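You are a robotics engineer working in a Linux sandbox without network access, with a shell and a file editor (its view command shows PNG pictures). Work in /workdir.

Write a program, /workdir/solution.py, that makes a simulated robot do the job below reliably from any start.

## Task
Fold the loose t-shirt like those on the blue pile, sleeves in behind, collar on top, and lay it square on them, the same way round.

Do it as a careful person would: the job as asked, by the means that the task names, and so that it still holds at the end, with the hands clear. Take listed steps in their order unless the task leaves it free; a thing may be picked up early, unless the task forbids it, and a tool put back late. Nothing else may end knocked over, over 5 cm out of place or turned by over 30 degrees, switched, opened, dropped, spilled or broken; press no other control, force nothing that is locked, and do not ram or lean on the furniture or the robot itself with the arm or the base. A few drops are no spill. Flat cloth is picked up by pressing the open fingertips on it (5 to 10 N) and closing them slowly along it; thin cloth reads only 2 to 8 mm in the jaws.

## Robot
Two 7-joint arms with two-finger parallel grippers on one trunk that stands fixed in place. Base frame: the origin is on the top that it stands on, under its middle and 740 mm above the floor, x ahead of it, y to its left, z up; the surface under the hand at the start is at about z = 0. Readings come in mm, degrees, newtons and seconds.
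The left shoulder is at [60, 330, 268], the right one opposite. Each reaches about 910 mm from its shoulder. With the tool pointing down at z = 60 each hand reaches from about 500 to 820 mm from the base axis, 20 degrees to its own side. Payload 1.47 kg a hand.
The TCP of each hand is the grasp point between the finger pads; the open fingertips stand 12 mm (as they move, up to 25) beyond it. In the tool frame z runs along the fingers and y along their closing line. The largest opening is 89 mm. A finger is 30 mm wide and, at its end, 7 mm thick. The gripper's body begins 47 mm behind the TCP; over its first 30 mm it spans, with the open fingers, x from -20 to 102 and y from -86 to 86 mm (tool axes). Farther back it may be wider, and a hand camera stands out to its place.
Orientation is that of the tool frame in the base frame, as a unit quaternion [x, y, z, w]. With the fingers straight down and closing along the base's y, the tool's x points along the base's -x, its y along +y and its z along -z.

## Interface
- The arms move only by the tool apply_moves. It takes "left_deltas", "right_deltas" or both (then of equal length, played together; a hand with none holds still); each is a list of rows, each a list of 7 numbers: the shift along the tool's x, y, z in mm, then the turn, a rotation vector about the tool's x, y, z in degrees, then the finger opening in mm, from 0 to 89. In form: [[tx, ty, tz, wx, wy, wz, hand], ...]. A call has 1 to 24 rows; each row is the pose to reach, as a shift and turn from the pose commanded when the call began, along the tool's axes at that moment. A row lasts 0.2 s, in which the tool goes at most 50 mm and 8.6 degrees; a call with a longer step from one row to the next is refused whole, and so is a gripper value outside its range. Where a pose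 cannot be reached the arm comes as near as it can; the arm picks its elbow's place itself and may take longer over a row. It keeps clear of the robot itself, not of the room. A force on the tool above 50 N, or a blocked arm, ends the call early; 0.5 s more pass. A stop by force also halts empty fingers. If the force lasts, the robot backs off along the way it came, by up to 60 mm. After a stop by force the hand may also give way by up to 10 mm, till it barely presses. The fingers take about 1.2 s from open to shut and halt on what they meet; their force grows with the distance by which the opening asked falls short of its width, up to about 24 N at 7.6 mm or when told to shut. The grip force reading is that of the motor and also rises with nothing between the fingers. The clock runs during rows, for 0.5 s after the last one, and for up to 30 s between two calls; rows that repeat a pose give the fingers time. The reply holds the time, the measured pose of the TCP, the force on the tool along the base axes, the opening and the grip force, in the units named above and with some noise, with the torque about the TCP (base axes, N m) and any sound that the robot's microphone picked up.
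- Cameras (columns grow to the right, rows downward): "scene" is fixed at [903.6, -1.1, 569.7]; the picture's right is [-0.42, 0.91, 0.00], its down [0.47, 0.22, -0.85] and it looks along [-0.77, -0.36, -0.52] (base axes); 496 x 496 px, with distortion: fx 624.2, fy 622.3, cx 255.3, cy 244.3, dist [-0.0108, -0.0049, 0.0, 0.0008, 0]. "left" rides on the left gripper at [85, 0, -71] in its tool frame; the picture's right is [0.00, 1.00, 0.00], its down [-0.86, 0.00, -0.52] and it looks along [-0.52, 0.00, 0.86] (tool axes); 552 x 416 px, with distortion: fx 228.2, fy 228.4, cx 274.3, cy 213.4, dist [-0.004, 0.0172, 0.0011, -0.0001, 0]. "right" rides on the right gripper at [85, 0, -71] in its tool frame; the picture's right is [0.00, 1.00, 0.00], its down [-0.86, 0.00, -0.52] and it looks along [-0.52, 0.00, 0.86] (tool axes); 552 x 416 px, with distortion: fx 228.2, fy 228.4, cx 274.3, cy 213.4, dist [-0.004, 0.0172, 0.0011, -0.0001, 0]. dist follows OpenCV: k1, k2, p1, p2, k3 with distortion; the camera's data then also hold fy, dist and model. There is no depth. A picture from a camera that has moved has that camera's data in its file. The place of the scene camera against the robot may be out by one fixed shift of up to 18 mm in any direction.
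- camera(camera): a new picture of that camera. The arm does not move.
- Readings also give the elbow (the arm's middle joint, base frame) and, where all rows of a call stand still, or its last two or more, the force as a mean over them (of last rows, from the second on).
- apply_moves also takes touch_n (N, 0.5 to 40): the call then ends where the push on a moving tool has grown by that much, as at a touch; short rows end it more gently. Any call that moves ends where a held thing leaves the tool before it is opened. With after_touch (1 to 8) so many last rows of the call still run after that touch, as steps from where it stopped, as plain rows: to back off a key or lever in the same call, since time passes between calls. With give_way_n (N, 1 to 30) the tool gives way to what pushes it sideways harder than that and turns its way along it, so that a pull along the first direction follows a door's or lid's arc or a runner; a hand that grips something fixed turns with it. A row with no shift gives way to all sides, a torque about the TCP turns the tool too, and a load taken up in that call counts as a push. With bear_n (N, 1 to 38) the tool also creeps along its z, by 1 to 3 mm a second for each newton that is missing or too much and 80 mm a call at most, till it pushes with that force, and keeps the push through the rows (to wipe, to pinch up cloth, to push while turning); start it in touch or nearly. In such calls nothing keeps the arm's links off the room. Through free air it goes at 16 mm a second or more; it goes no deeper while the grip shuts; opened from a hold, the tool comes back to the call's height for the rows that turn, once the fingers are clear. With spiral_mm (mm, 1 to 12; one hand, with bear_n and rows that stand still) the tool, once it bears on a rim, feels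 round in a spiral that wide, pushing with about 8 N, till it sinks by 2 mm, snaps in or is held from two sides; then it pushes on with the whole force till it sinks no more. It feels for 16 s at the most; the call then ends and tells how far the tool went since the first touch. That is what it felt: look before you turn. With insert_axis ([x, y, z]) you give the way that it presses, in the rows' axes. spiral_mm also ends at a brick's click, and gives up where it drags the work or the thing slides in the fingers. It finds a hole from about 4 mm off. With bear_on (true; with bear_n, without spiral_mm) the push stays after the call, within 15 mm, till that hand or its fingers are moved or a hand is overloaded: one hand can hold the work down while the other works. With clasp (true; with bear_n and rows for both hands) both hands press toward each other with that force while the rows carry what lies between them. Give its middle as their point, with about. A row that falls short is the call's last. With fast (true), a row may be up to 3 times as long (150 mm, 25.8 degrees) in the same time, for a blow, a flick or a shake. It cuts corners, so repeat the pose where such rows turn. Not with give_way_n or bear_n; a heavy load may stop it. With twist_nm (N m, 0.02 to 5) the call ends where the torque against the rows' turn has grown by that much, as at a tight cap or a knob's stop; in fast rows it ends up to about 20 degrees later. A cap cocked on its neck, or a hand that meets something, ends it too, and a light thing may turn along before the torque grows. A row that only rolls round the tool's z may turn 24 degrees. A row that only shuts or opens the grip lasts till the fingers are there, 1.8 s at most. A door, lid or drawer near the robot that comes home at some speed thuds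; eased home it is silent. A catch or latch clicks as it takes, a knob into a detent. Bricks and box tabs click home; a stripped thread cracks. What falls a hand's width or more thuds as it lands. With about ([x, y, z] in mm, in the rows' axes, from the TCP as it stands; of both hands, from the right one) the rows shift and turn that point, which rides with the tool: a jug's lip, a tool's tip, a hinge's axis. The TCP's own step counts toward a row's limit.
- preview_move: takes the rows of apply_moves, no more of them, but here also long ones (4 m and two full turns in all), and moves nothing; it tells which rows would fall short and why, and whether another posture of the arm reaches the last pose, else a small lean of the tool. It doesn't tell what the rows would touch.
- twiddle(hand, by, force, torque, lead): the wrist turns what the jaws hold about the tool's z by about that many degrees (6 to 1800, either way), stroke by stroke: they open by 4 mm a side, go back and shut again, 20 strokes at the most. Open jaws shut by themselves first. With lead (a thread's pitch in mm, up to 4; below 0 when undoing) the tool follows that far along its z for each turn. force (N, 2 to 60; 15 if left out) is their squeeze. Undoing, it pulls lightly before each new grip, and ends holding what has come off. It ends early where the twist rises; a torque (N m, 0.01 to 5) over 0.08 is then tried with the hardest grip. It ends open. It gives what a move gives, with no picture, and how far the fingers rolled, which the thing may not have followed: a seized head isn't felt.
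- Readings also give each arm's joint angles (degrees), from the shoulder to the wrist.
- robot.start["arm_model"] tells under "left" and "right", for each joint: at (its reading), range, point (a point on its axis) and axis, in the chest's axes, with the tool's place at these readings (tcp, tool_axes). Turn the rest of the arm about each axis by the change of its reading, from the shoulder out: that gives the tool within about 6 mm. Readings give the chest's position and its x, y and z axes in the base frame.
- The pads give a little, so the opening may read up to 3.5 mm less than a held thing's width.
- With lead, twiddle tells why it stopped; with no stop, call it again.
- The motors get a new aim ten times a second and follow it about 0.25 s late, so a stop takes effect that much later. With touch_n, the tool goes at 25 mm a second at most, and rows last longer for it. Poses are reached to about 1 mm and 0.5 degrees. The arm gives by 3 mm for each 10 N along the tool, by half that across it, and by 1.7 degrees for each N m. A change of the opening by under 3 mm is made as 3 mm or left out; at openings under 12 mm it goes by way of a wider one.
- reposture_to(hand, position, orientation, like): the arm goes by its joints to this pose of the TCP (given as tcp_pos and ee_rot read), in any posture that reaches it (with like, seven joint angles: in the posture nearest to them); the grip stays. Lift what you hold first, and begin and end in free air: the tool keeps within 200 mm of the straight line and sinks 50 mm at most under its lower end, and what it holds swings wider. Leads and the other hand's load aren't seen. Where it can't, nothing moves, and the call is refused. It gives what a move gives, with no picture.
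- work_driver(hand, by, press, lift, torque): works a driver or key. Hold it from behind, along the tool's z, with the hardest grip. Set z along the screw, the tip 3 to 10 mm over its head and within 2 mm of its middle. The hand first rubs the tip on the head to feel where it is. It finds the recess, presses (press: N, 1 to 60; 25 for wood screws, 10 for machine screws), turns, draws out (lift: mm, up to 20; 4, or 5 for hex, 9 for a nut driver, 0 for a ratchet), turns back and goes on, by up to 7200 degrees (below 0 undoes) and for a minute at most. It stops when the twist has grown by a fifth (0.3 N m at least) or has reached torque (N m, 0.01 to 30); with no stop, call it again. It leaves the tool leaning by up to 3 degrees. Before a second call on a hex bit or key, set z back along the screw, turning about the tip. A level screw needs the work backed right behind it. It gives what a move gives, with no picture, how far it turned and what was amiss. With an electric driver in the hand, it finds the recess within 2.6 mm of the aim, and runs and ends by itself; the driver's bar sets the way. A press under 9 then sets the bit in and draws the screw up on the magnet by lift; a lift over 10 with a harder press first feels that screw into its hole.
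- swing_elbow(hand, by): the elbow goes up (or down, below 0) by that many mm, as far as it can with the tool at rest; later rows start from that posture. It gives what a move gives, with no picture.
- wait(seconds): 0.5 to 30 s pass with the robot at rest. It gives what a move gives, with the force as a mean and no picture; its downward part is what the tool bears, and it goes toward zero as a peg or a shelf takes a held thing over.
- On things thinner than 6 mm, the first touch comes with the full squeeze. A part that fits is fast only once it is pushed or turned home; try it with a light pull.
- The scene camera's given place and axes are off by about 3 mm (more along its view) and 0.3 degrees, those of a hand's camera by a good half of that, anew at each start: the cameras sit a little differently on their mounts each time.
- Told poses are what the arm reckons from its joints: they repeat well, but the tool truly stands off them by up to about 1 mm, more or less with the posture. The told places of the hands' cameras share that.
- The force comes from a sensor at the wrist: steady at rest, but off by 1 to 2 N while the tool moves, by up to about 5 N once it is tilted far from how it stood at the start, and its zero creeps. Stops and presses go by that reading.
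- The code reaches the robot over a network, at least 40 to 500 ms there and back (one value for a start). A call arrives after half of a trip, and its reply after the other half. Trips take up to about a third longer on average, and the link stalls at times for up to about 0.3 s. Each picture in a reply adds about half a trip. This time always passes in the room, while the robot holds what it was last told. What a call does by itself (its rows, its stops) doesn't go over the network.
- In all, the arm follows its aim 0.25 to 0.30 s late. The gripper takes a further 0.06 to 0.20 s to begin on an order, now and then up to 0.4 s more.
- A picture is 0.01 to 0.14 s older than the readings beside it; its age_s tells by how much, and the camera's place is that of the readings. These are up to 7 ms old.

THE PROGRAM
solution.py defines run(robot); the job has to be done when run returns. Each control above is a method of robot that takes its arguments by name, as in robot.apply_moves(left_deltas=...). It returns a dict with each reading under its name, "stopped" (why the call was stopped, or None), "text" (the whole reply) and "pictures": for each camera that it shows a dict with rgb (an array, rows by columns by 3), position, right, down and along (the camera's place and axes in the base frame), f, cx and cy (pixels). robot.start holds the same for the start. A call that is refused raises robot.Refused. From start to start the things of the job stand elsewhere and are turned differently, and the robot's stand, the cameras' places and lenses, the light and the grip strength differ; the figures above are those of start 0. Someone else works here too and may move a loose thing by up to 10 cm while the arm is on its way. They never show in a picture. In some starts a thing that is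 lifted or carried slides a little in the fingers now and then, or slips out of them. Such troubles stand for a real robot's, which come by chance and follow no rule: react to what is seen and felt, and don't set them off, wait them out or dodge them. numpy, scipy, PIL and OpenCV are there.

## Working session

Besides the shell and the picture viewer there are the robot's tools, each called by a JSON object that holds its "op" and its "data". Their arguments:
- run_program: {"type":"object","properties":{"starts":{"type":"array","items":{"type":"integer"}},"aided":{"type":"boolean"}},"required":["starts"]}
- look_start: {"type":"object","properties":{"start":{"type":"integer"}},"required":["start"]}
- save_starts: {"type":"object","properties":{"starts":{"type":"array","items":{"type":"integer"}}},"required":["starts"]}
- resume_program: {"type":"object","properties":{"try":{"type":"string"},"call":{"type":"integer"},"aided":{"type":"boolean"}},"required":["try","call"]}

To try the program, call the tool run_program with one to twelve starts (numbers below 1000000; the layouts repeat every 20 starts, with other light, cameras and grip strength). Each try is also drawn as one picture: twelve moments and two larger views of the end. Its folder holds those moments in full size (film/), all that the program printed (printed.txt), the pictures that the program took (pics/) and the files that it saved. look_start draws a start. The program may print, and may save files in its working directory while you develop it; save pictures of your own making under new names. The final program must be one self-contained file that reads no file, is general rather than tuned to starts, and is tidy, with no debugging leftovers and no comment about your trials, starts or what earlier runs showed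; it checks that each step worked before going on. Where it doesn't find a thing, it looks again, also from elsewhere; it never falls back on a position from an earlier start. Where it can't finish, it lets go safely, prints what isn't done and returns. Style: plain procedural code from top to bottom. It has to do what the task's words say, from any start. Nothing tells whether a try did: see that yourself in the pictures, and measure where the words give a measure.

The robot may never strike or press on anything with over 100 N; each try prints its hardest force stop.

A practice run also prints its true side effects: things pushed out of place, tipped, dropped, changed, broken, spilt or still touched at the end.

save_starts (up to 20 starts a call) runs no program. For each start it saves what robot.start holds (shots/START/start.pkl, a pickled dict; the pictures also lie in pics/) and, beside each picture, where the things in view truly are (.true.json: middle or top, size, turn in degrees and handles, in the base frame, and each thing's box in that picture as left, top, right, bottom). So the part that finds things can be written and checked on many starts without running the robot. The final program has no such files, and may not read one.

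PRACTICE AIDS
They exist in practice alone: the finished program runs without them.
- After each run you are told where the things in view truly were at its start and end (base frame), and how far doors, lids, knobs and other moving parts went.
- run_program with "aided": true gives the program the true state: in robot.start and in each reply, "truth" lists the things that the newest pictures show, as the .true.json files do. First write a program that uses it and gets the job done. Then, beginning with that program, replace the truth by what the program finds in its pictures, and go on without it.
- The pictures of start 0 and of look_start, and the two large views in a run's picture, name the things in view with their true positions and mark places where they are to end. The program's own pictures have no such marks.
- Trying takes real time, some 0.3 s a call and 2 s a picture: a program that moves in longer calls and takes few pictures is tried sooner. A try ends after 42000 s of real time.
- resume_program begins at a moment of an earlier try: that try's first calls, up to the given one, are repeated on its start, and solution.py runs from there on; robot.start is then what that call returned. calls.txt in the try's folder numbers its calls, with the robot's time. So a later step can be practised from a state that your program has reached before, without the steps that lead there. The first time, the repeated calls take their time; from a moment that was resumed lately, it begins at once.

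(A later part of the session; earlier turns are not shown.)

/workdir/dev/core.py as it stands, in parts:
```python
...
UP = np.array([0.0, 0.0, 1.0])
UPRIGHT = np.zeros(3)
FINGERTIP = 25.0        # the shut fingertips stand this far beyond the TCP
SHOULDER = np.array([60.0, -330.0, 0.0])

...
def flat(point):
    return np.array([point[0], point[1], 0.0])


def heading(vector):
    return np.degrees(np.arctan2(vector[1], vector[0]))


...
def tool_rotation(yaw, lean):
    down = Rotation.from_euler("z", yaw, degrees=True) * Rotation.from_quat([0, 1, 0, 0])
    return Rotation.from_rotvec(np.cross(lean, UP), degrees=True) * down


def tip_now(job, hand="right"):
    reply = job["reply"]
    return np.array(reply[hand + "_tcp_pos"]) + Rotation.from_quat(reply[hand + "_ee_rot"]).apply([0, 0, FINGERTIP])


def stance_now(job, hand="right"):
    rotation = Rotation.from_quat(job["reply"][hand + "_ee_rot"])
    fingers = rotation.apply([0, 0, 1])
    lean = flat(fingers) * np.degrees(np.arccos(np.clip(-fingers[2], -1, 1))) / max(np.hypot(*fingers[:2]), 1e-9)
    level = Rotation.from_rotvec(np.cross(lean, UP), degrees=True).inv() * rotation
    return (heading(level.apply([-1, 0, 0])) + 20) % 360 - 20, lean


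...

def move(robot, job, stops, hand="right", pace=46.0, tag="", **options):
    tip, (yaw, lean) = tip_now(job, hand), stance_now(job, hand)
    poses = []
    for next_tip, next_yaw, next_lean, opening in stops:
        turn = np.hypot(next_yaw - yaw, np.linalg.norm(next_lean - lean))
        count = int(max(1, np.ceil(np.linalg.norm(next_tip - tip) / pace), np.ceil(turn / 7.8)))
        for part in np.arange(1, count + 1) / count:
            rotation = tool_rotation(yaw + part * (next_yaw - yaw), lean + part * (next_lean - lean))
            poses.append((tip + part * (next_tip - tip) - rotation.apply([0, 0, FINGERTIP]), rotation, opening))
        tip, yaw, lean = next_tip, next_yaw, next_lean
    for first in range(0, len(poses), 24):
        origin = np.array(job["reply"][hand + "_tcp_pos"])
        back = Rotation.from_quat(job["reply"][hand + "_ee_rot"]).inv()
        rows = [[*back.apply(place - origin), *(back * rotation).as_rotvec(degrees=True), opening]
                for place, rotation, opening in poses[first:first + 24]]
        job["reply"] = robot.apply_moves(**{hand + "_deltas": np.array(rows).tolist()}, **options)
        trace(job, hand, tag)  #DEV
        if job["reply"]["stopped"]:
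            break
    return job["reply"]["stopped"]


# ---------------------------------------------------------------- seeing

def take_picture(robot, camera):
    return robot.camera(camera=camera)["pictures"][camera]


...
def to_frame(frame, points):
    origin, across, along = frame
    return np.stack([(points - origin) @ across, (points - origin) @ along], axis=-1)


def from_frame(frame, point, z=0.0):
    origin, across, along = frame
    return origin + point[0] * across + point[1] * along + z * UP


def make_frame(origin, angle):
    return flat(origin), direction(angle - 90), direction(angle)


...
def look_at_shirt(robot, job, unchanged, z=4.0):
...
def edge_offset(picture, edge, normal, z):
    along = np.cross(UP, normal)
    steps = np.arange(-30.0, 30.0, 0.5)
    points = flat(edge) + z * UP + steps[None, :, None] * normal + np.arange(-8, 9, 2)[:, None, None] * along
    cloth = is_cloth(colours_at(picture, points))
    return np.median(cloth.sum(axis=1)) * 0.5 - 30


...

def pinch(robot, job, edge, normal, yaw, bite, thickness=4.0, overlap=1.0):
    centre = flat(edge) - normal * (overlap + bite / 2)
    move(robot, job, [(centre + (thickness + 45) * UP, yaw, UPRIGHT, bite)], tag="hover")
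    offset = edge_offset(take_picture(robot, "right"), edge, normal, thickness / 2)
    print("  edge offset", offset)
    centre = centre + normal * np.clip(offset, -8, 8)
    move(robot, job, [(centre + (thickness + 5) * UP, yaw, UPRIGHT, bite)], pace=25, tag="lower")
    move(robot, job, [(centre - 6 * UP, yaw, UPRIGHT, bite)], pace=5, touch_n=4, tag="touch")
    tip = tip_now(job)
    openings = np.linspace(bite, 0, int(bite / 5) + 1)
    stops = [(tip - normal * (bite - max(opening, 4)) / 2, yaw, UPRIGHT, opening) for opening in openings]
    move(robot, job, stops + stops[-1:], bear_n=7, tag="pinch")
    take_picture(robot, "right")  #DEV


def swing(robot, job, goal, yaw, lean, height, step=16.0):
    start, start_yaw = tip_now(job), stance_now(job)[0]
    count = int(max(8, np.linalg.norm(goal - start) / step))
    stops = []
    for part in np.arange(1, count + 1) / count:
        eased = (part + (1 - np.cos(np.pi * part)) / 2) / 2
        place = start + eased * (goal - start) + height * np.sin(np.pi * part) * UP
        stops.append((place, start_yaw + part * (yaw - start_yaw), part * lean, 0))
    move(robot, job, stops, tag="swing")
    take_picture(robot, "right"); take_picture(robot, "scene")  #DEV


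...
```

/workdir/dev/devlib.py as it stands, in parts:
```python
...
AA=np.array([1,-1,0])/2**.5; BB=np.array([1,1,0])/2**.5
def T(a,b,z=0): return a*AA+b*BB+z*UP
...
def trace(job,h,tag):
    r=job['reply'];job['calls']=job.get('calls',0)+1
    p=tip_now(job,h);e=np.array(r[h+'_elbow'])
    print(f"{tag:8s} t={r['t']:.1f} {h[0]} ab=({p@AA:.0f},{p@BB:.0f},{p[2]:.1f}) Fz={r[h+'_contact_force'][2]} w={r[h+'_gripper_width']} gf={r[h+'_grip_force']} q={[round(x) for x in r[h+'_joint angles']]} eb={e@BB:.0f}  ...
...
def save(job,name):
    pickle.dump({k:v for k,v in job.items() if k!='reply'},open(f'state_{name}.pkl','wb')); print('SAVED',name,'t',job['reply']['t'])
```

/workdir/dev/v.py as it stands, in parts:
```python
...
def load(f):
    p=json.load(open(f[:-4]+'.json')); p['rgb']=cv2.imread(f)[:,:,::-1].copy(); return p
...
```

View /workdir/dev/v.png

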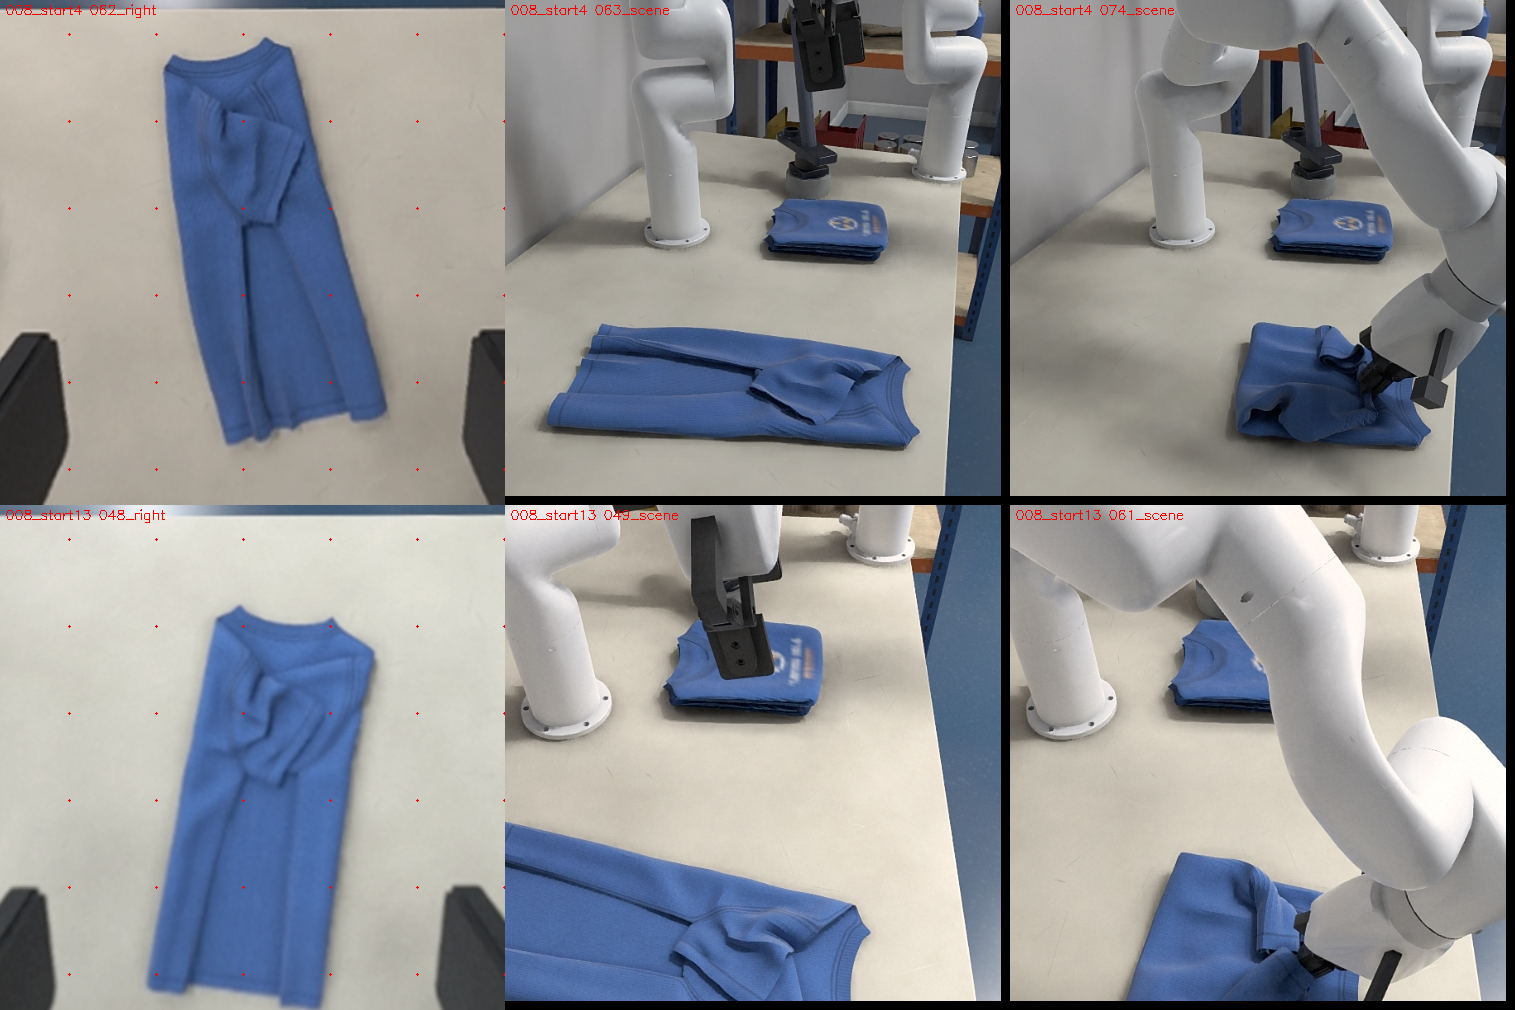

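```bash
cd /workdir && cat dev/lib.py | head -40; python3 - <<'E'
import pickle,numpy as np,json
np.set_printoptions(precision=1,suppress=True)
d=pickle.load(open('shots/0/start.pkl','rb'))
for h in ['left','right']:
    m=d['arm_model'][h]
    print(h,m['range'],m['at']); print(np.array(m['point'])); print(m['tcp'])
A=np.array([1,-1,0])/2**.5; B=np.array([1,1,0])/2**.5
for s in range(20):
    t=json.load(open(f'shots/{s}/pics/000_scene.true.json'))
    t=t if isinstance(t,list) else t.get('things',t)
    if s==0: print(json.dumps(t)[:2500])
E
cat runs/008_start13/calls.txt | tail -25 | cut -c1-120; cat runs/008_start4/calls.txt | sed -n 48,58p | cut -c1-120
```

```text
import numpy as np, cv2, time
from scipy.spatial.transform import Rotation as Rot, Slerp
S={}
def upd(r):
    S['r']=r
    return r
def pose(h):
    r=S['r']
    return np.array(r[h+'_tcp_pos'],float),Rot.from_quat(r[h+'_ee_rot'])
def down(yaw,tilt=0,tdir=0):
    """tool down; yaw: heading of camera view (tool -x); tilt: fingers lean toward heading tdir"""
    R=Rot.from_euler('z',yaw,degrees=True)*Rot.from_quat([0,1,0,0])
    ax=np.array([np.sin(np.radians(tdir)),-np.cos(np.radians(tdir)),0])
    return Rot.from_rotvec(ax*np.radians(tilt))*R
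def rows(h,path):
    p0,R0=pose(h)
    return [list(map(float,np.r_[R0.inv().apply(p-p0),(R0.inv()*R).as_rotvec(degrees=True),g])) for p,R,g in path]
def line(a,b,g,step=45,ang=8,n=None):
    (p0,R0),(p1,R1)=a,b
    d=(R0.inv()*R1)
    if n is None: n=int(max(1,np.ceil(np.linalg.norm(p1-p0)/step),np.ceil(np.degrees(d.magnitude())/ang)))
    return [(p0+(p1-p0)*k/n,R0*Rot.from_rotvec(d.as_rotvec()*k/n),g) for k in range(1,n+1)]
def show(tag,h):
    r=S['r']
    print(f"{tag:12s} t={r['t']:.1f} {h} p={r[h+'_tcp_pos']} F={r[h+'_contact_force']} w={r[h+'_gripper_width']} gf={r[h+'_grip_force']} q={r[h+'_joint angles']} stop={r['stopped']} pics={list(r.get('pictures',{}))}",flush=True)
def play(robot,paths,tag='',**kw):
    n=max(len(p) for p in paths.values())
    paths={h:p+[p[-1]]*(n-len(p)) for h,p in paths.items()}
    for i in range(0,n,24):
        upd(robot.apply_moves(**{h+'_deltas':rows(h,p[i:i+24]) for h,p in paths.items()},**kw))
        for h in paths: show(tag,h)
        if S['r']['stopped']: break
    return S['r']
def goto(robot,h,p,R,g,step=45,tag='goto',**kw):
    return play(robot,{h:line(pose(h),(np.array(p,float),R),g,step)},tag,**kw)
def snap(robot,c):
    return robot.camera(camera=c)['pictures'][c]
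def shirt_frame(t):
    c=np.array(t['own_corners'])[:,:2]
    o=(c[0]+c[1])/2; u=(c[0]-c[1]); u/=np.linalg.norm(u); v=np.array([-u[1],u[0]])
left [[-175.0, 175.0], [-116.0, 118.0], [-175.0, 175.0], [-3.0, 181.0], [-175.0, 175.0], [-95.0, 178.0], [-175.0, 175.0]] [45.48, 4.03, 3.57, 98.84, -0.26, 77.12, -130.89]
[[ 60.  330.    0. ]
 [ 60.  330.    0. ]
 [ 74.4 315.3 292.3]
 [108.7 275.8 288.6]
 [338.9  10.5 287.9]
 [338.9  10.5 287.9]
 [388.7 -46.9 191. ]]
[388.7, -46.9, 41.2]
right [[-175.0, 175.0], [-116.0, 118.0], [-175.0, 175.0], [-3.0, 181.0], [-175.0, 175.0], [-95.0, 178.0], [-175.0, 175.0]] [-51.96, -26.75, 13.1, 122.93, 6.02, 83.35, 139.08]
[[  60.  -330.     0. ]
 [  60.  -330.     0. ]
 [ -21.3 -226.1  261.7]
 [  16.2 -254.8  284.7]
 [ 285.3 -477.4  321. ]
 [ 285.3 -477.4  321. ]
 [ 342.7 -527.   223.9]]
[342.8, -526.6, 74.1]
[{"name": "blue t-shirt", "centre": [471.0, -385.0, 2.0], "corners": [[465.0, -670.0, 2.0], [741.0, -445.0, 3.0], [337.0, -142.0, 3.0], [198.0, -471.0, 2.0]], "top_z": 8.0, "own_corners": [[465.0, -670.0, 2.0], [198.0, -471.0, 2.0], [337.0, -142.0, 3.0], [741.0, -445.0, 3.0]], "lies_open": 1.0, "neck": [592.0, -223.0, 2.0], "box": [-2, 267, 344, 501]}, {"name": "folded blue t-shirt", "centre": [166.0, -94.0, 31.0], "size": [189.0, 229.0, 21.0], "yaw": 136.0, "tilt": 0, "foot_top_z": [21.0, 42.0], "box": [332, 257, 513, 363]}, {"name": "folded blue t-shirt", "centre": [152.0, -97.0, 10.0], "size": [189.0, 229.0, 21.0], "yaw": 134.0, "tilt": 0, "foot_top_z": [-2.0, 22.0], "box": [333, 285, 509, 371]}]
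31 52.6 s apply_moves
32 52.7 s camera
33 52.9 s camera
34 56.6 s apply_moves
35 58.4 s apply_moves
36 60.5 s apply_moves
37 60.6 s camera
38 61.1 s camera
39 62.0 s apply_moves
40 62.1 s camera
41 62.6 s camera
42 66.7 s apply_moves
43 66.8 s camera
44 68.0 s apply_moves
45 69.4 s apply_moves
46 76.5 s apply_moves
47 76.6 s camera
48 81.7 s apply_moves
49 81.8 s camera
50 82.0 s camera
51 86.3 s apply_moves
52 87.3 s apply_moves
53 90.6 s apply_moves
54 90.7 s camera
55 91.2 s camera
48 82.5 s apply_moves
49 84.4 s apply_moves
50 87.2 s apply_moves
51 87.2 s camera
52 87.6 s camera
53 90.5 s apply_moves
54 90.6 s camera
55 91.6 s apply_moves
56 93.0 s apply_moves
57 100.1 s apply_moves
58 100.2 s camera
```

```bash
cd /workdir && python3 dev/w.py 008_4:p005 005 006 008_13:p005 005 006 cols=3
```

```text
(no output)
```

View /workdir/dev/v.png

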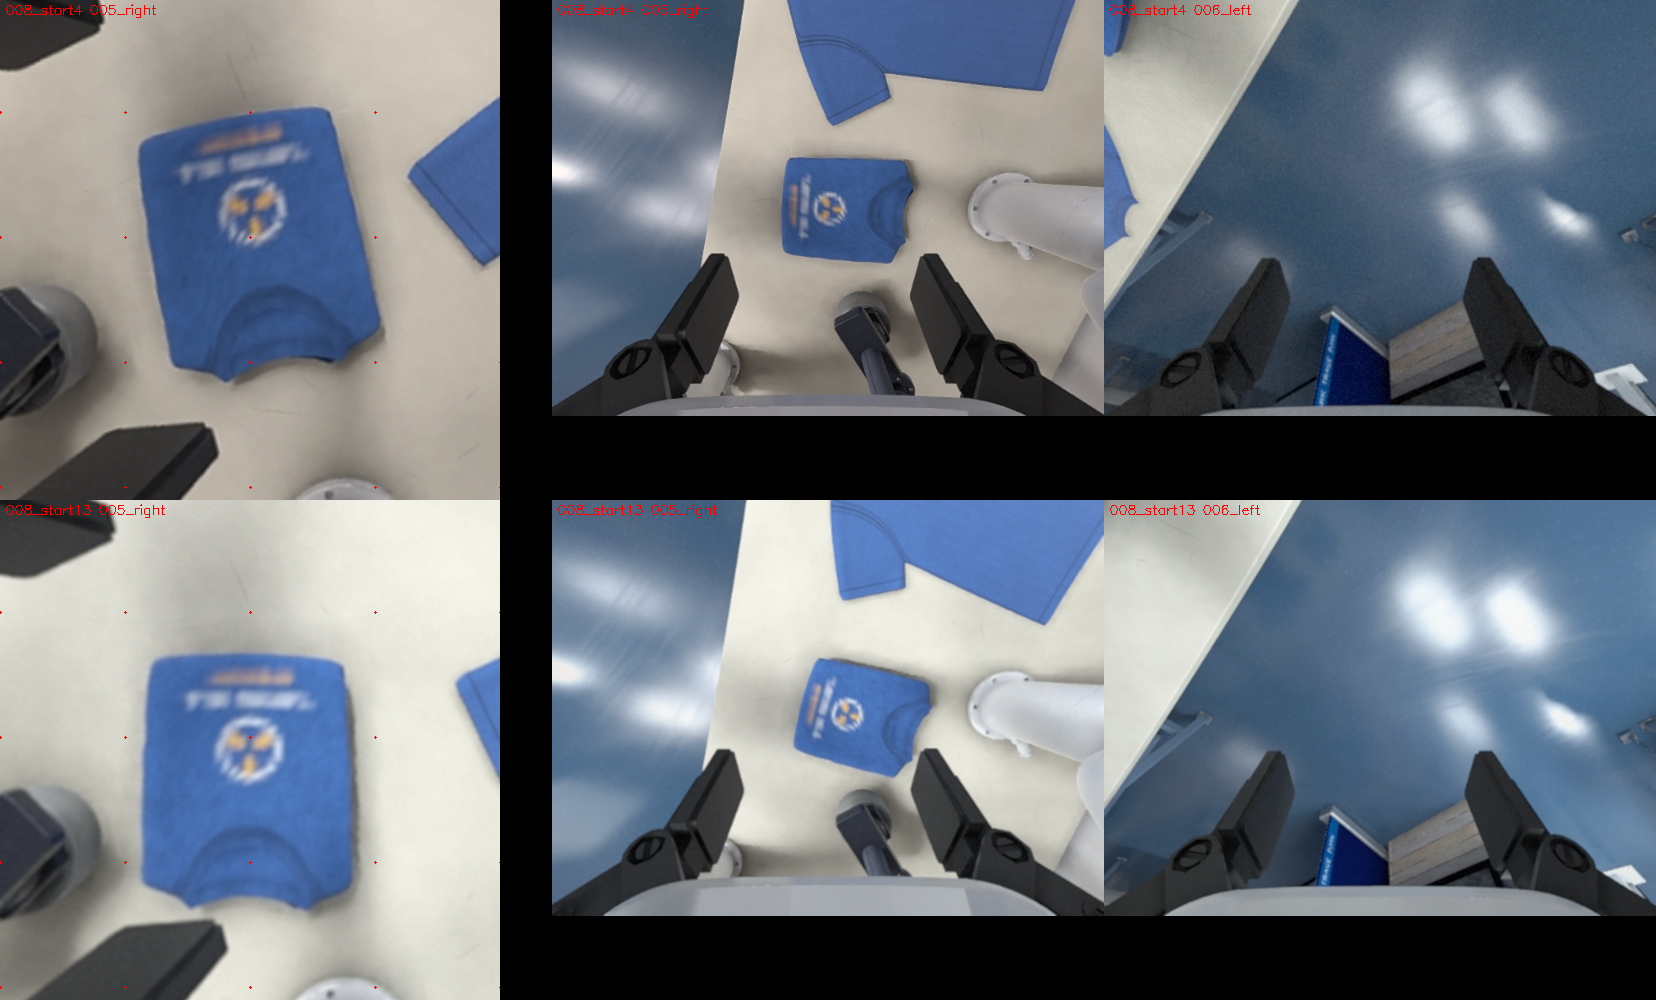

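```bash
cd /workdir && python3 - <<'E'
s=open('dev/core.py').read()
a=s.index('def move(robot'); b=s.index('# ---------------------------------------------------------------- seeing')
new='''def move_hands(robot, job, paths, pace=46.0, tag="", **options):
    """Lead the fingertips of each hand through its stops (tip, yaw, lean, opening), in step with each other."""
    last = {hand: (tip_now(job, hand), *stance_now(job, hand)) for hand in paths}
    poses = {hand: [] for hand in paths}
    for stops in zip(*paths.values()):
        count = 1
        for hand, (tip, yaw, lean, _) in zip(paths, stops):
            turn = (tool_rotation(yaw, lean) * tool_rotation(*last[hand][1:]).inv()).magnitude()
            turn = max(np.degrees(turn), np.hypot(yaw - last[hand][1], np.linalg.norm(lean - last[hand][2])))
            count = int(max(count, np.ceil(np.linalg.norm(tip - last[hand][0]) / pace), np.ceil(turn / 7.5)))
        for hand, stop in zip(paths, stops):
            for part in np.arange(1, count + 1) / count:
                tip, yaw, lean = (old + part * (new - old) for old, new in zip(last[hand], stop))
                rotation = tool_rotation(yaw, lean)
                poses[hand].append((tip - rotation.apply([0, 0, FINGERTIP]), rotation, stop[3]))
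            last[hand] = stop[:3]
    for first in range(0, max(map(len, poses.values())), 24):
        rows = {}
        for hand in paths:
            origin = np.array(job["reply"][hand + "_tcp_pos"])
            back = Rotation.from_quat(job["reply"][hand + "_ee_rot"]).inv()
            rows[hand + "_deltas"] = np.array([[*back.apply(place - origin), *(back * rotation).as_rotvec(degrees=True), opening]
                                               for place, rotation, opening in poses[hand][first:first + 24]]).tolist()
        job["reply"] = robot.apply_moves(**rows, **options)
        for hand in paths: trace(job, hand, tag)  #DEV
        if job["reply"]["stopped"]:
            break
    return job["reply"]["stopped"]


def move(robot, job, stops, hand="right", **options):
    return move_hands(robot, job, {hand: stops}, **options)


'''
open('dev/core.py','w').write(s[:a]+new+s[b:])
E
cat > dev/e7.py <<'E'
def run(robot):
    t0=time.time()
    job={'reply':robot.start}
    move(robot,job,[(np.array([430.,330,330]),60,UPRIGHT,89)],hand='left',tag='park')
    job['reply']=robot.reposture_to(hand='right',position=T(615,150,420).tolist(),orientation=tool_rotation(225,12*BB).as_quat().tolist(),like=[-3,-3,0,95,8,82,-48])
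    for aH,bH,hd in [(510,-75,42),(490,-110,45),(530,-110,35)]:
        print('=====',aH,bH,hd)
        fr=make_frame(T(aH,bH),hd);o,u,v=fr;yaw=hd+90
        P=lambda x,y,z:from_frame(fr,[x,y],z)
        print('want R',P(72,17,0)@AA,P(72,17,0)@BB,'L',P(-72,17,0)@AA,P(-72,17,0)@BB)
        move(robot,job,[(P(72,17,80),yaw,UPRIGHT,0),(P(72,17,30),yaw,UPRIGHT,0),(P(72,17,30),yaw,-28*u,0)],tag='R')
        move(robot,job,[(T(300,200,200),yaw,UPRIGHT,32),(P(-72,100,100),yaw,UPRIGHT,32),(P(-72,17,70),yaw,UPRIGHT,32)],hand='left',tag='L')
        move(robot,job,[(P(-72,17,25),yaw,UPRIGHT,0)],hand='left',tag='L')
        print(job['reply']['text'][:700])
        take_picture(robot,'scene');take_picture(robot,'left');take_picture(robot,'right')
        move_hands(robot,job,{'left':[(P(-72,40,100),yaw,5*u,0),(P(-72,130,200),yaw,12*u,0)],'right':[(P(72,40,100),yaw,-25*u,0),(P(72,130,200),yaw,-18*u,0)]},tag='up')
        take_picture(robot,'scene')
        move_hands(robot,job,{'left':[(P(-72,260,140),yaw,15*u-10*v,0),(P(-72,340,30),yaw,15*u-25*v,0)],'right':[(P(72,260,140),yaw,-12*u-10*v,0),(P(72,340,30),yaw,-8*u-25*v,0)]},tag='down')
        print('want R',P(72,340,0)@AA,P(72,340,0)@BB,'L',P(-72,340,0)@AA,P(-72,340,0)@BB)
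        print(job['reply']['text'][:700])
        take_picture(robot,'scene')
        move(robot,job,[(T(250,300,250),yaw,UPRIGHT,32)],hand='left',tag='Laway')
    print(time.time()-t0)
E
cat dev/core.py dev/devlib.py dev/e7.py > solution.py
```

```text
(no output)
```

{"op": "run_program", "data": {"starts": [13]}}

```text
start 13: the program ran to its end; ended at 65 s after 35 calls; force stops 0; side effects: none; picture: runs/009_start13/film.png
truly, at the start (base frame, mm): blue t-shirt middle [441.0, -434.0, 2.0], its own corners (two of the hem, then the upper outer ends) [[358.0, -707.0, 2.0], [156.0, -441.0, 2.0], [380.0, -164.0, 3.0], [685.0, -565.0, 3.0]], the middle of its top edge [603.0, -311.0, 2.0], 100% lying open; folded blue t-shirt middle [175.0, -93.0, 31.0], turned 134.0 degrees; folded blue t-shirt middle [161.0, -94.0, 10.0], turned 131.0 degrees
truly, at the end (base frame, mm): blue t-shirt middle [441.0, -434.0, 2.0], its own corners (two of the hem, then the upper outer ends) [[358.0, -707.0, 2.0], [156.0, -441.0, 2.0], [380.0, -164.0, 3.0], [685.0, -565.0, 3.0]], the middle of its top edge [603.0, -311.0, 2.0], 100% lying open; folded blue t-shirt middle [175.0, -93.0, 31.0], turned 134.0 degrees; folded blue t-shirt middle [161.0, -94.0, 10.0], turned 131.0 degrees
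rn
Laway    t=47.3 l ab=(250,301,250.0) Fz=0.1 w=32.0 gf=0.0 q=[-31, -18, 65, 116, 17, 73, -17] eb=197 
===== 530 -110 35
want R 603.8581772372166 -105.76093699081142 L 462.0458608034587 -80.75559940677346
R        t=51.5 r ab=(605,-105,29.4) Fz=-0.4 w=0.0 gf=21.4 q=[-18, 16, -18, 129, 15, 64, 8] eb=-147 
L        t=54.3 l ab=(472,5,103.9) Fz=0.4 w=32.0 gf=0.1 q=[-106, -74, 136, 21, 42, 91, 5] eb=163 
L        t=55.4 l ab=(469,-8,89.0) Fz=0.0 w=0.0 gf=22.8 q=[-104, -74, 137, 23, 41, 88, 6] eb=156 
t: 55.4
left_tcp_pos: [325.7, -337.6, 114.0]
left_ee_rot: [0.887, -0.461, 0.002, 0.001]
left_contact_force: [-0.4, -0.1, 0.0]
left_wrist_torque: [0.02, -0.06, 0.03]
left_gripper_width: 0.0
left_grip_force: 22.8
left_joint angles: [-103.8, -74.3, 136.9, 23.0, 41.1, 88.3, 5.9]
left_elbow: [165.1, 55.0, 311.2]
left hand out of reach, approached as far as the arm can: row 1 (row 1: the arm is stretched; short by 19.0 mm and 0.0 degrees)
right_tcp_pos: [360.5, -512.2, 50.5]
right_ee_rot: [0.863, -0.445, -0.212, -0.11]
right_contact_force: [0.5, -0.3, -0.3]
right_wrist_torque: [0.04, 0.08, 0.0]
right_gripper_width: 0.0
right_grip_force: 20.7
right_joint angles: [-18.2, 16.3, -18.4, 128.6, 14.8, 63
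up       t=58.4 l ab=(481,30,200.2) Fz=0.1 w=0.0 gf=23.0 q=[-86, -54, 122, 58, 45, 75, -7] eb=113 
up       t=58.4 r ab=(625,4,199.4) Fz=-0.4 w=0.0 gf=21.2 q=[-9, 0, -13, 116, 10, 79, 30] eb=-169 
down     t=61.5 l ab=(519,237,31.6) Fz=0.2 w=0.0 gf=22.5 q=[-118, -61, 140, 68, 70, 68, -47] eb=226 
down     t=61.5 r ab=(661,212,30.4) Fz=-0.4 w=0.0 gf=20.7 q=[8, 54, -6, 65, -2, 87, 59] eb=18 
want R 659.9465386236352 212.33196723213172 L 518.1342221898772 237.33730481616962
t: 61.5
left_tcp_pos: [539.1, -188.0, 53.4]
left_ee_rot: [0.859, -0.445, 0.019, 0.253]
left_contact_force: [0.1, -0.1, 0.2]
left_wrist_torque: [0.01, 0.01, 0.01]
left_gripper_width: 0.0
left_grip_force: 22.5
left_joint angles: [-117.8, -60.9, 140.4, 67.9, 70.2, 68.4, -46.8]
left_elbow: [218.0, 101.9, 375.1]
right_tcp_pos: [627.8, -313.8, 52.8]
right_ee_rot: [0.863, -0.451, -0.16, 0.161]
right_contact_force: [0.2, 0.1, -0.4]
right_wrist_torque: [-0.01, 0.06, -0.03]
right_gripper_width: 0.0
right_grip_force: 20.7
right_joint angles: [7.6, 53.5, -5.8, 64.9, -1.7, 87.2, 58.6]
right_elbow: [325.0, -299.8, 400.0]
left joints allow a turn about the tool's z of: [130.0, -220.0]
right joints allow a 
Laway    t=64.8 l ab=(251,302,250.0) Fz=0.0 w=32.0 gf=0.1 q=[-34, -20, 67, 116, 19, 73, -29] eb=189 
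46.71545124053955
```

```bash
cd /workdir && cut -c1-200 runs/009_start13/printed.txt | grep -E "^(=====|want|R |L |up|down|Laway|left hand|right hand)"; python3 dev/w.py 009:S1 S2 S3 S4 L1 R1 cols=3
```

```text
===== 510 -75 42
want R 582.7910377584592 -61.79148675866417 L 438.98838475380063 -54.255109059680244
R        t=12.6 r ab=(583,-60,29.7) Fz=-0.5 w=0.0 gf=21.5 q=[-25, 14, -3, 130, 11, 63, 12] eb=-153 
L        t=17.8 l ab=(439,-53,68.5) Fz=-0.1 w=32.0 gf=0.1 q=[64, 65, 23, 42, -22, 77, 32] eb=165 
L        t=19.2 l ab=(439,-54,24.7) Fz=0.1 w=0.0 gf=22.2 q=[64, 67, 23, 45, -22, 72, 32] eb=165 
up       t=22.2 l ab=(444,59,199.6) Fz=0.2 w=0.0 gf=22.4 q=[47, 33, 25, 79, -20, 61, 27] eb=247 
up       t=22.2 r ab=(589,50,198.7) Fz=-0.3 w=0.0 gf=21.7 q=[-17, -1, 3, 117, 10, 78, 31] eb=-165 
down     t=25.3 l ab=(456,265,30.2) Fz=0.0 w=0.0 gf=22.2 q=[8, 47, 37, 97, 4, 34, -18] eb=397 
down     t=25.3 r ab=(598,261,29.7) Fz=-0.4 w=0.0 gf=21.3 q=[8, 53, 7, 66, -10, 87, 64] eb=26 
want R 599.6955516249301 260.76585296706315 L 455.89289862027147 268.3022306660471
Laway    t=28.3 l ab=(251,302,250.0) Fz=0.0 w=32.0 gf=0.0 q=[2, -8, 37, 116, 5, 71, -11] eb=252 
===== 490 -110 45
want R 561.9999999999999 -93.00000000000001 L 417.9999999999999 -93.00000000000001
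R        t=32.6 r ab=(560,-92,31.6) Fz=-0.6 w=0.0 gf=21.9 q=[-19, 10, -12, 136, 10, 62, 7] eb=-156 
L        t=36.2 l ab=(419,-92,71.5) Fz=-0.2 w=32.0 gf=0.1 q=[65, 67, 33, 39, -31, 79, 40] eb=152 
L        t=38.1 l ab=(418,-93,24.9) Fz=0.5 w=0.0 gf=22.5 q=[64, 69, 32, 44, -32, 73, 42] eb=156 
up       t=41.2 l ab=(417,20,198.1) Fz=0.2 w=0.0 gf=22.3 q=[41, 35, 40, 81, -30, 64, 40] eb=257 
up       t=41.2 r ab=(563,19,198.7) Fz=-0.3 w=0.0 gf=21.1 q=[-11, -7, -4, 124, 8, 79, 27] eb=-187 
down     t=44.3 l ab=(419,229,30.0) Fz=0.1 w=0.0 gf=22.6 q=[-4, 48, 50, 110, -16, 26, 1] eb=428 
down     t=44.3 r ab=(561,232,32.5) Fz=-0.3 w=0.0 gf=20.9 q=[10, 42, 5, 84, -8, 80, 63] eb=6 
want R 561.9999999999999 229.99999999999997 L 417.9999999999999 229.99999999999997
Laway    t=47.3 l ab=(250,301,250.0) Fz=0.1 w=32.0 gf=0.0 q=[-31, -18, 65, 116, 17, 73, -17] eb=197 
===== 530 -110 35
want R 603.8581772372166 -105.76093699081142 L 462.0458608034587 -80.75559940677346
R        t=51.5 r ab=(605,-105,29.4) Fz=-0.4 w=0.0 gf=21.4 q=[-18, 16, -18, 129, 15, 64, 8] eb=-147 
L        t=54.3 l ab=(472,5,103.9) Fz=0.4 w=32.0 gf=0.1 q=[-106, -74, 136, 21, 42, 91, 5] eb=163 
L        t=55.4 l ab=(469,-8,89.0) Fz=0.0 w=0.0 gf=22.8 q=[-104, -74, 137, 23, 41, 88, 6] eb=156 
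left hand out of reach, approached as far as the arm can: row 1 (row 1: the arm is stretched; short by 19.0 mm and 0.0 degrees)
up       t=58.4 l ab=(481,30,200.2) Fz=0.1 w=0.0 gf=23.0 q=[-86, -54, 122, 58, 45, 75, -7] eb=113 
up       t=58.4 r ab=(625,4,199.4) Fz=-0.4 w=0.0 gf=21.2 q=[-9, 0, -13, 116, 10, 79, 30] eb=-169 
down     t=61.5 l ab=(519,237,31.6) Fz=0.2 w=0.0 gf=22.5 q=[-118, -61, 140, 68, 70, 68, -47] eb=226 
down     t=61.5 r ab=(661,212,30.4) Fz=-0.4 w=0.0 gf=20.7 q=[8, 54, -6, 65, -2, 87, 59] eb=18 
want R 659.9465386236352 212.33196723213172 L 518.1342221898772 237.33730481616962
Laway    t=64.8 l ab=(251,302,250.0) Fz=0.0 w=32.0 gf=0.1 q=[-34, -20, 67, 116, 19, 73, -29] eb=189 
```

View /workdir/dev/v.png

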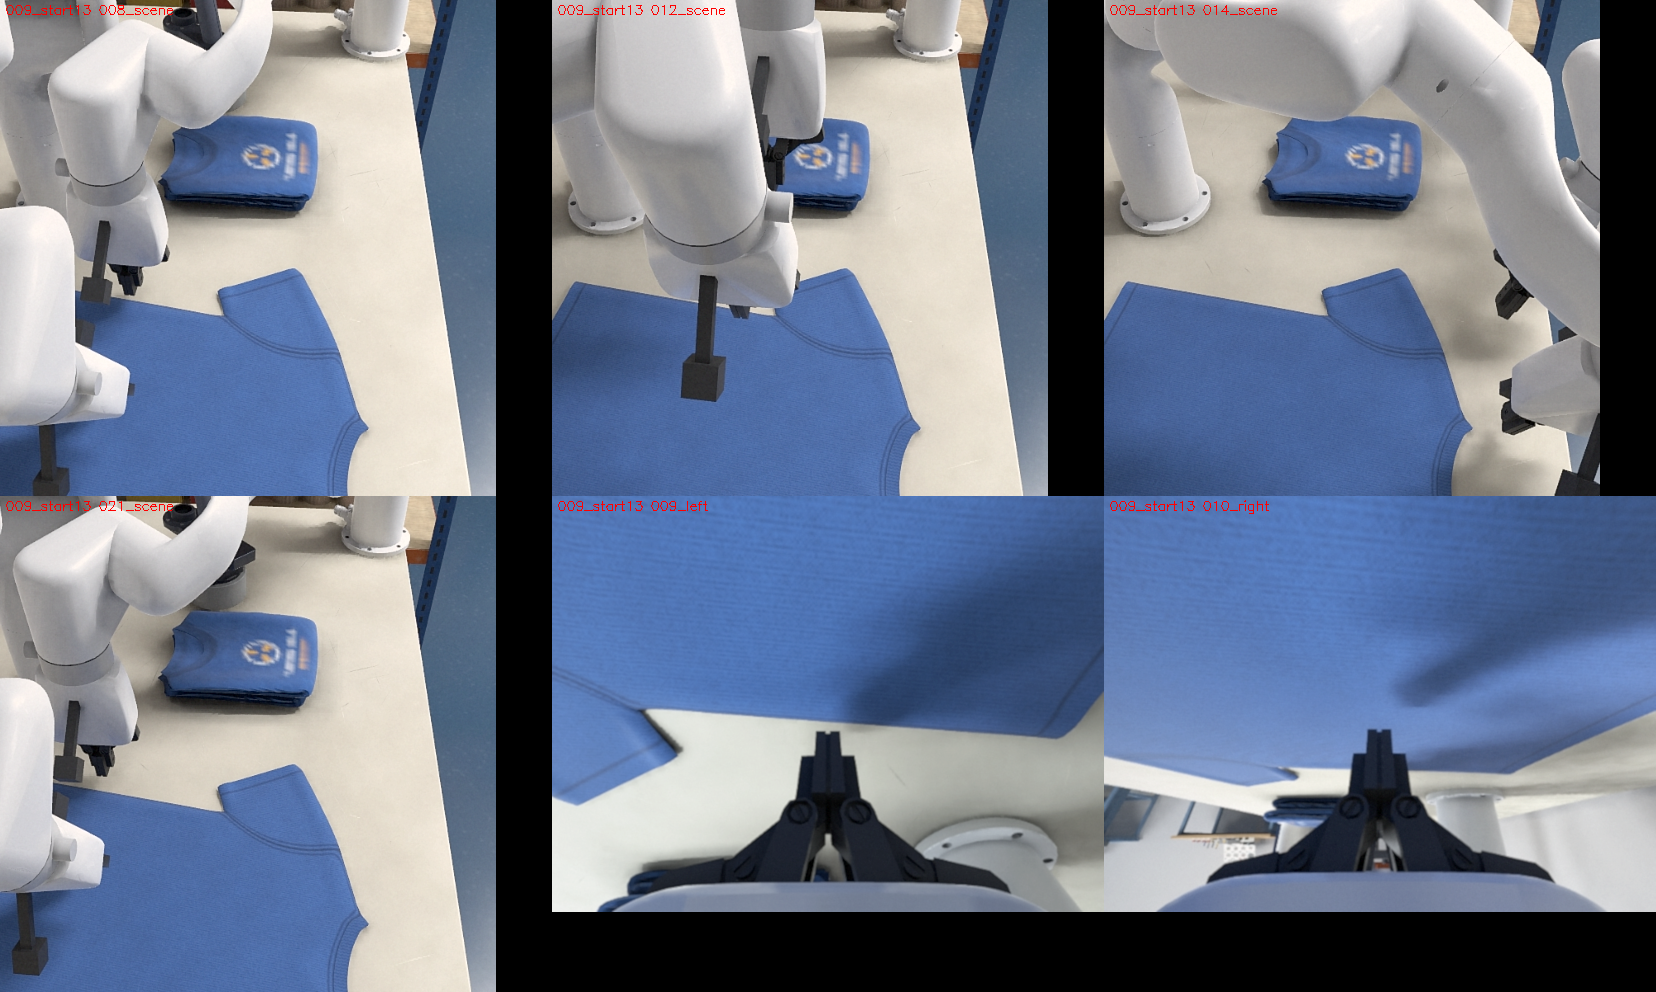

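```bash
cd /workdir && cat >> dev/core.py <<'E'


def slide(robot, job, spot, yaw, goal, goal_yaw, thickness):
    """Press the spread fingertips on the cloth and push it over the table."""
    level = (thickness - SPREAD_RISE) * UP
    move(robot, job, [(flat(spot) + level + 50 * UP, yaw, UPRIGHT, 89), (flat(spot) + level + 8 * UP, yaw, UPRIGHT, 89)], tag="above")
    move(robot, job, [(flat(spot) + level - 14 * UP, yaw, UPRIGHT, 89)], pace=5, touch_n=3, tag="touch")
    height = tip_now(job)[2] * UP
    move(robot, job, [(flat(goal) + height, goal_yaw, UPRIGHT, 89)], pace=16, bear_n=4, tag="slide")
    move(robot, job, [(flat(goal) + height + 60 * UP, goal_yaw, UPRIGHT, 89)], tag="up")
E
python3 - <<'E'
s=open('/workdir/dev/core.py').read()
s=s.replace("SHOULDER = ","SPREAD_RISE = 13.0      # fully open, they stand this much farther back\nSHOULDER = ",1)
a=s.index('def pinch('); b=s.index('def swing(')
s=s[:a]+'''def pinch(robot, job, edge, normal, yaw, bite, thickness=4.0, overlap=1.0, hand="right"):
    centre = flat(edge) - normal * (overlap + bite / 2)
    move(robot, job, [(centre + (thickness + 45) * UP, yaw, UPRIGHT, bite)], hand, tag="hover")
    offset = edge_offset(take_picture(robot, hand), edge, normal, thickness / 2)
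    print("  edge offset", offset)
    centre = centre + normal * np.clip(offset, -8, 8)
    move(robot, job, [(centre + (thickness + 5) * UP, yaw, UPRIGHT, bite)], hand, pace=25, tag="lower")
    move(robot, job, [(centre - 6 * UP, yaw, UPRIGHT, bite)], hand, pace=5, touch_n=4, tag="touch")
    tip = tip_now(job, hand)
    openings = np.linspace(bite, 0, int(bite / 5) + 1)
    stops = [(tip - normal * (bite - max(opening, 4)) / 2, yaw, UPRIGHT, opening) for opening in openings]
    move(robot, job, stops, hand, bear_n=7, tag="pinch")
    take_picture(robot, hand)  #DEV


'''+s[b:]
open('/workdir/dev/core.py','w').write(s)
E
cat >> dev/devlib.py <<'E'
def restore(robot,states):
    """pick the saved job whose time matches"""
    t=robot.start['t']
    blob=min(states,key=lambda s:abs(s[0]-t))[1]
    import base64,zlib
    job=pickle.loads(zlib.decompress(base64.b64decode(blob))); job['reply']=robot.start
    return job
E
cat > dev/mk.py <<'E'
"""mk.py eN.py [t:state.pkl ...] -> solution.py"""
import sys,base64,zlib
st=[(float(a.split(':')[0]),base64.b64encode(zlib.compress(open(a.split(':')[1],'rb').read())).decode()) for a in sys.argv[2:]]
open('/workdir/solution.py','w').write(open('/workdir/dev/core.py').read()+'\n\n'+open('/workdir/dev/devlib.py').read()+f'\nSTATES={st!r}\n'+open('/workdir/dev/'+sys.argv[1]).read())
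E
cat > dev/e8.py <<'E'
def run(robot):
    t0=time.time()
    job=restore(robot,STATES);shirt=job['shirt']
    L=to_frame(shirt['frame'],shirt['outline']); row=L[np.abs(L[:,1]-210)<3,0]; mid=(row.min()+row.max())/2
    target=make_frame(T(495,-100),43)
    slide(robot,job,from_frame(shirt['frame'],[mid,210]),heading(shirt['frame'][2])+180,from_frame(target,[0,210]),43+180,8)
    job['view_spot']=T(520,100)
    look_at_shirt(robot,job,lambda u,v:v<400)
    save(job,'slid')
    fr=shirt['frame'];o,u,v=fr;yaw=heading(v)+90
    L=to_frame(fr,shirt['outline']); row=L[np.abs(L[:,1]-22)<3,0]
    us={'right':row.max()-24,'left':row.min()+24}
    hem={h:L[(np.abs(L[:,0]-x)<10)&(L[:,1]<100),1].mean() for h,x in us.items()}
    print(us,hem)
    pinch(robot,job,from_frame(fr,[us['right'],hem['right']]),-v,yaw,32,6)
    move_hands(robot,job,{'right':[(tip_now(job)+6*UP,yaw,-10*u,0),(tip_now(job)+8*UP,yaw,-28*u,0)],'left':[(T(200,350,280),60,UPRIGHT,32),(T(330,150,200),yaw,UPRIGHT,32)]},tag='room')
    pinch(robot,job,from_frame(fr,[us['left'],hem['left']]),-v,yaw,32,6,hand='left')
    save(job,'held')
    take_picture(robot,'scene')
    st={h:tip_now(job,h) for h in us};S={h:to_frame(fr,st[h]) for h in us}
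    lean0={'right':-28*u,'left':UPRIGHT};lean1={'right':-8*u-25*v,'left':15*u-25*v}
    def path(h,parts):
        goal=from_frame(fr,[S[h][0],382+hem[h]*-1],20);out=[]
        for p in parts:
            e=(p+(1-np.cos(np.pi*p))/2)/2
            out.append((st[h]+e*(goal-st[h])+150*np.sin(np.pi*p)*UP,yaw,lean0[h]+p*(lean1[h]-lean0[h]),0))
        return out
    P=np.arange(1,25)/24
    for seg in (P[:12],P[12:18],P[18:]):
        move_hands(robot,job,{h:path(h,seg) for h in us},tag='swing')
        take_picture(robot,'scene');take_picture(robot,'right');take_picture(robot,'left')
    out={}
    for h in us:
        tip=tip_now(job,h);R=tool_rotation(yaw,lean1[h]);y=R.apply([0,1,0]);y=y*np.sign(y@UP);z=R.apply([0,0,1])
        out[h]=[(tip+7*y,yaw,lean1[h],14),(tip+14*y,yaw,lean1[h],28),(tip+14*y-25*z+8*v,yaw,lean1[h],28),(tip+14*y-80*z,yaw,lean1[h],28)]
    move_hands(robot,job,out,pace=14,tag='release')
    move(robot,job,[(T(250,330,280),yaw,UPRIGHT,32)],hand='left',tag='Laway')
    look_at_shirt(robot,job,lambda u,v:v>260,z=10)
    save(job,'half')
    print(time.time()-t0)
E
python3 dev/mk.py e8.py 62.6:runs/008_start13/state_strip.pkl 87.6:runs/008_start4/state_strip.pkl
```

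```text
(no output)
```

{"op": "resume_program", "data": {"try": "008_start13", "call": 41, "aided": true}}

```text
start 13: the program ran to its end; ended at 119 s after 38 calls; force stops 0; side effects: none; picture: runs/010_start13/film.png
truly, at the start (base frame, mm): blue t-shirt middle [441.0, -434.0, 2.0], its own corners (two of the hem, then the upper outer ends) [[358.0, -707.0, 2.0], [156.0, -441.0, 2.0], [380.0, -164.0, 3.0], [685.0, -565.0, 3.0]], the middle of its top edge [603.0, -311.0, 2.0], 100% lying open; folded blue t-shirt middle [175.0, -93.0, 31.0], turned 134.0 degrees; folded blue t-shirt middle [161.0, -94.0, 10.0], turned 131.0 degrees
truly, at the end (base frame, mm): blue t-shirt middle [514.0, -217.0, 12.0], its own corners (two of the hem, then the upper outer ends) [[636.0, -195.0, 6.0], [556.0, -102.0, 13.0], [565.0, -232.0, 10.0], [517.0, -164.0, 6.0]], the middle of its top edge [596.0, -142.0, 2.0], 28% lying open; folded blue t-shirt middle [175.0, -93.0, 31.0], turned 134.0 degrees; folded blue t-shirt middle [161.0, -94.0, 10.0], turned 131.0 degrees
b=-192 
## o=(498,-101) hd=42.5 fit=1.8 v=-11..428  15:-100/99 65:-100/97 115:-99/94 165:-97/92 215:-96/90 265:-92/95 315:-86/104 365:-79/110 415:-70/83
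SAVED slid t 74.6
{'right': np.float64(75.36996874859445), 'left': np.float64(-76.40162010268868)} {'right': np.float64(-1.9025250673805127), 'left': np.float64(-9.959290563412702)}
hover    t=79.4 r ab=(576,-86,50.7) Fz=0.0 w=32.3 gf=0.1 q=[-20, -13, -6, 159, -2, 33, 22] eb=-201 
  edge offset 1.0
lower    t=80.6 r ab=(573,-91,11.2) Fz=-0.1 w=32.3 gf=0.0 q=[-20, -5, -7, 161, -2, 24, 23] eb=-185 
touch    t=82.0 r ab=(575,-89,5.3) Fz=2.0 w=32.3 gf=0.2 q=[-20, -3, -7, 160, -1, 22, 22] eb=-181 True
pinch    t=84.7 r ab=(576,-76,4.4) Fz=7.5 w=4.1 gf=28.1 q=[-18, -2, -6, 160, 0, 22, 23] eb=-178 
room     t=89.9 r ab=(575,-76,11.1) Fz=4.9 w=4.1 gf=27.6 q=[-22, 16, -7, 133, 12, 59, 9] eb=-148 
room     t=89.9 l ab=(329,151,201.2) Fz=0.2 w=32.0 gf=0.1 q=[31, 14, 31, 102, -8, 66, 17] eb=278 
hover    t=92.8 l ab=(423,-88,52.8) Fz=1.2 w=32.0 gf=0.1 q=[60, 73, 52, 38, -49, 82, 42] eb=163 
  edge offset -3.5
lower    t=94.8 l ab=(421,-90,9.7) Fz=0.8 w=32.0 gf=0.0 q=[58, 75, 50, 42, -49, 77, 42] eb=170 
touch    t=96.2 l ab=(422,-89,4.9) Fz=2.1 w=32.3 gf=0.1 q=[58, 75, 49, 43, -50, 76, 43] eb=171 True
pinch    t=99.1 l ab=(423,-77,4.1) Fz=6.5 w=4.4 gf=28.2 q=[55, 74, 50, 48, -49, 74, 43] eb=185 
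SAVED held t 99.1
swing    t=103.3 r ab=(583,101,165.1) Fz=-0.4 w=3.7 gf=28.7 q=[-6, 13, 3, 106, 3, 83, 43] eb=-117 
swing    t=103.3 l ab=(432,109,158.8) Fz=0.2 w=4.4 gf=27.7 q=[10, 49, 66, 87, -39, 62, 32] eb=370 
swing    t=105.8 r ab=(588,209,124.0) Fz=-0.7 w=3.7 gf=27.4 q=[3, 32, 5, 84, -3, 86, 56] eb=-38 
swing    t=105.8 l ab=(436,220,122.5) Fz=-0.2 w=4.4 gf=28.1 q=[-9, 54, 70, 96, -39, 52, 19] eb=445 
swing    t=109.0 r ab=(591,278,20.4) Fz=0.2 w=3.7 gf=27.9 q=[12, 57, 3, 60, -7, 90, 64] eb=40 
swing    t=109.0 l ab=(438,296,19.8) Fz=0.4 w=4.4 gf=28.2 q=[-16, 66, 64, 98, -43, 41, 8] eb=496 
release  t=112.2 r ab=(603,299,98.4) Fz=-0.1 w=27.5 gf=0.0 q=[13, 66, 2, 32, -7, 108, 61] eb=55 
release  t=112.2 l ab=(419,317,96.0) Fz=0.1 w=28.6 gf=0.0 q=[-24, 61, 72, 101, -38, 49, 7] eb=503 
Laway    t=114.0 l ab=(251,329,279.6) Fz=0.4 w=32.3 gf=0.1 q=[-55, 32, 110, 110, -30, 83, 16] eb=422 
look     t=118.3 r ab=(522,200,395.1) Fz=0.1 w=88.7 gf=0.1 q=[-4, -10, 11, 99, 10, 82, -38] eb=-185 
## o=(504,-100) hd=43.8 fit=1.7 v=211..425  215:-28/92 265:-94/97 315:-91/105 365:-89/112 415:-84/86
SAVED half t 118.3
423.42015624046326
```

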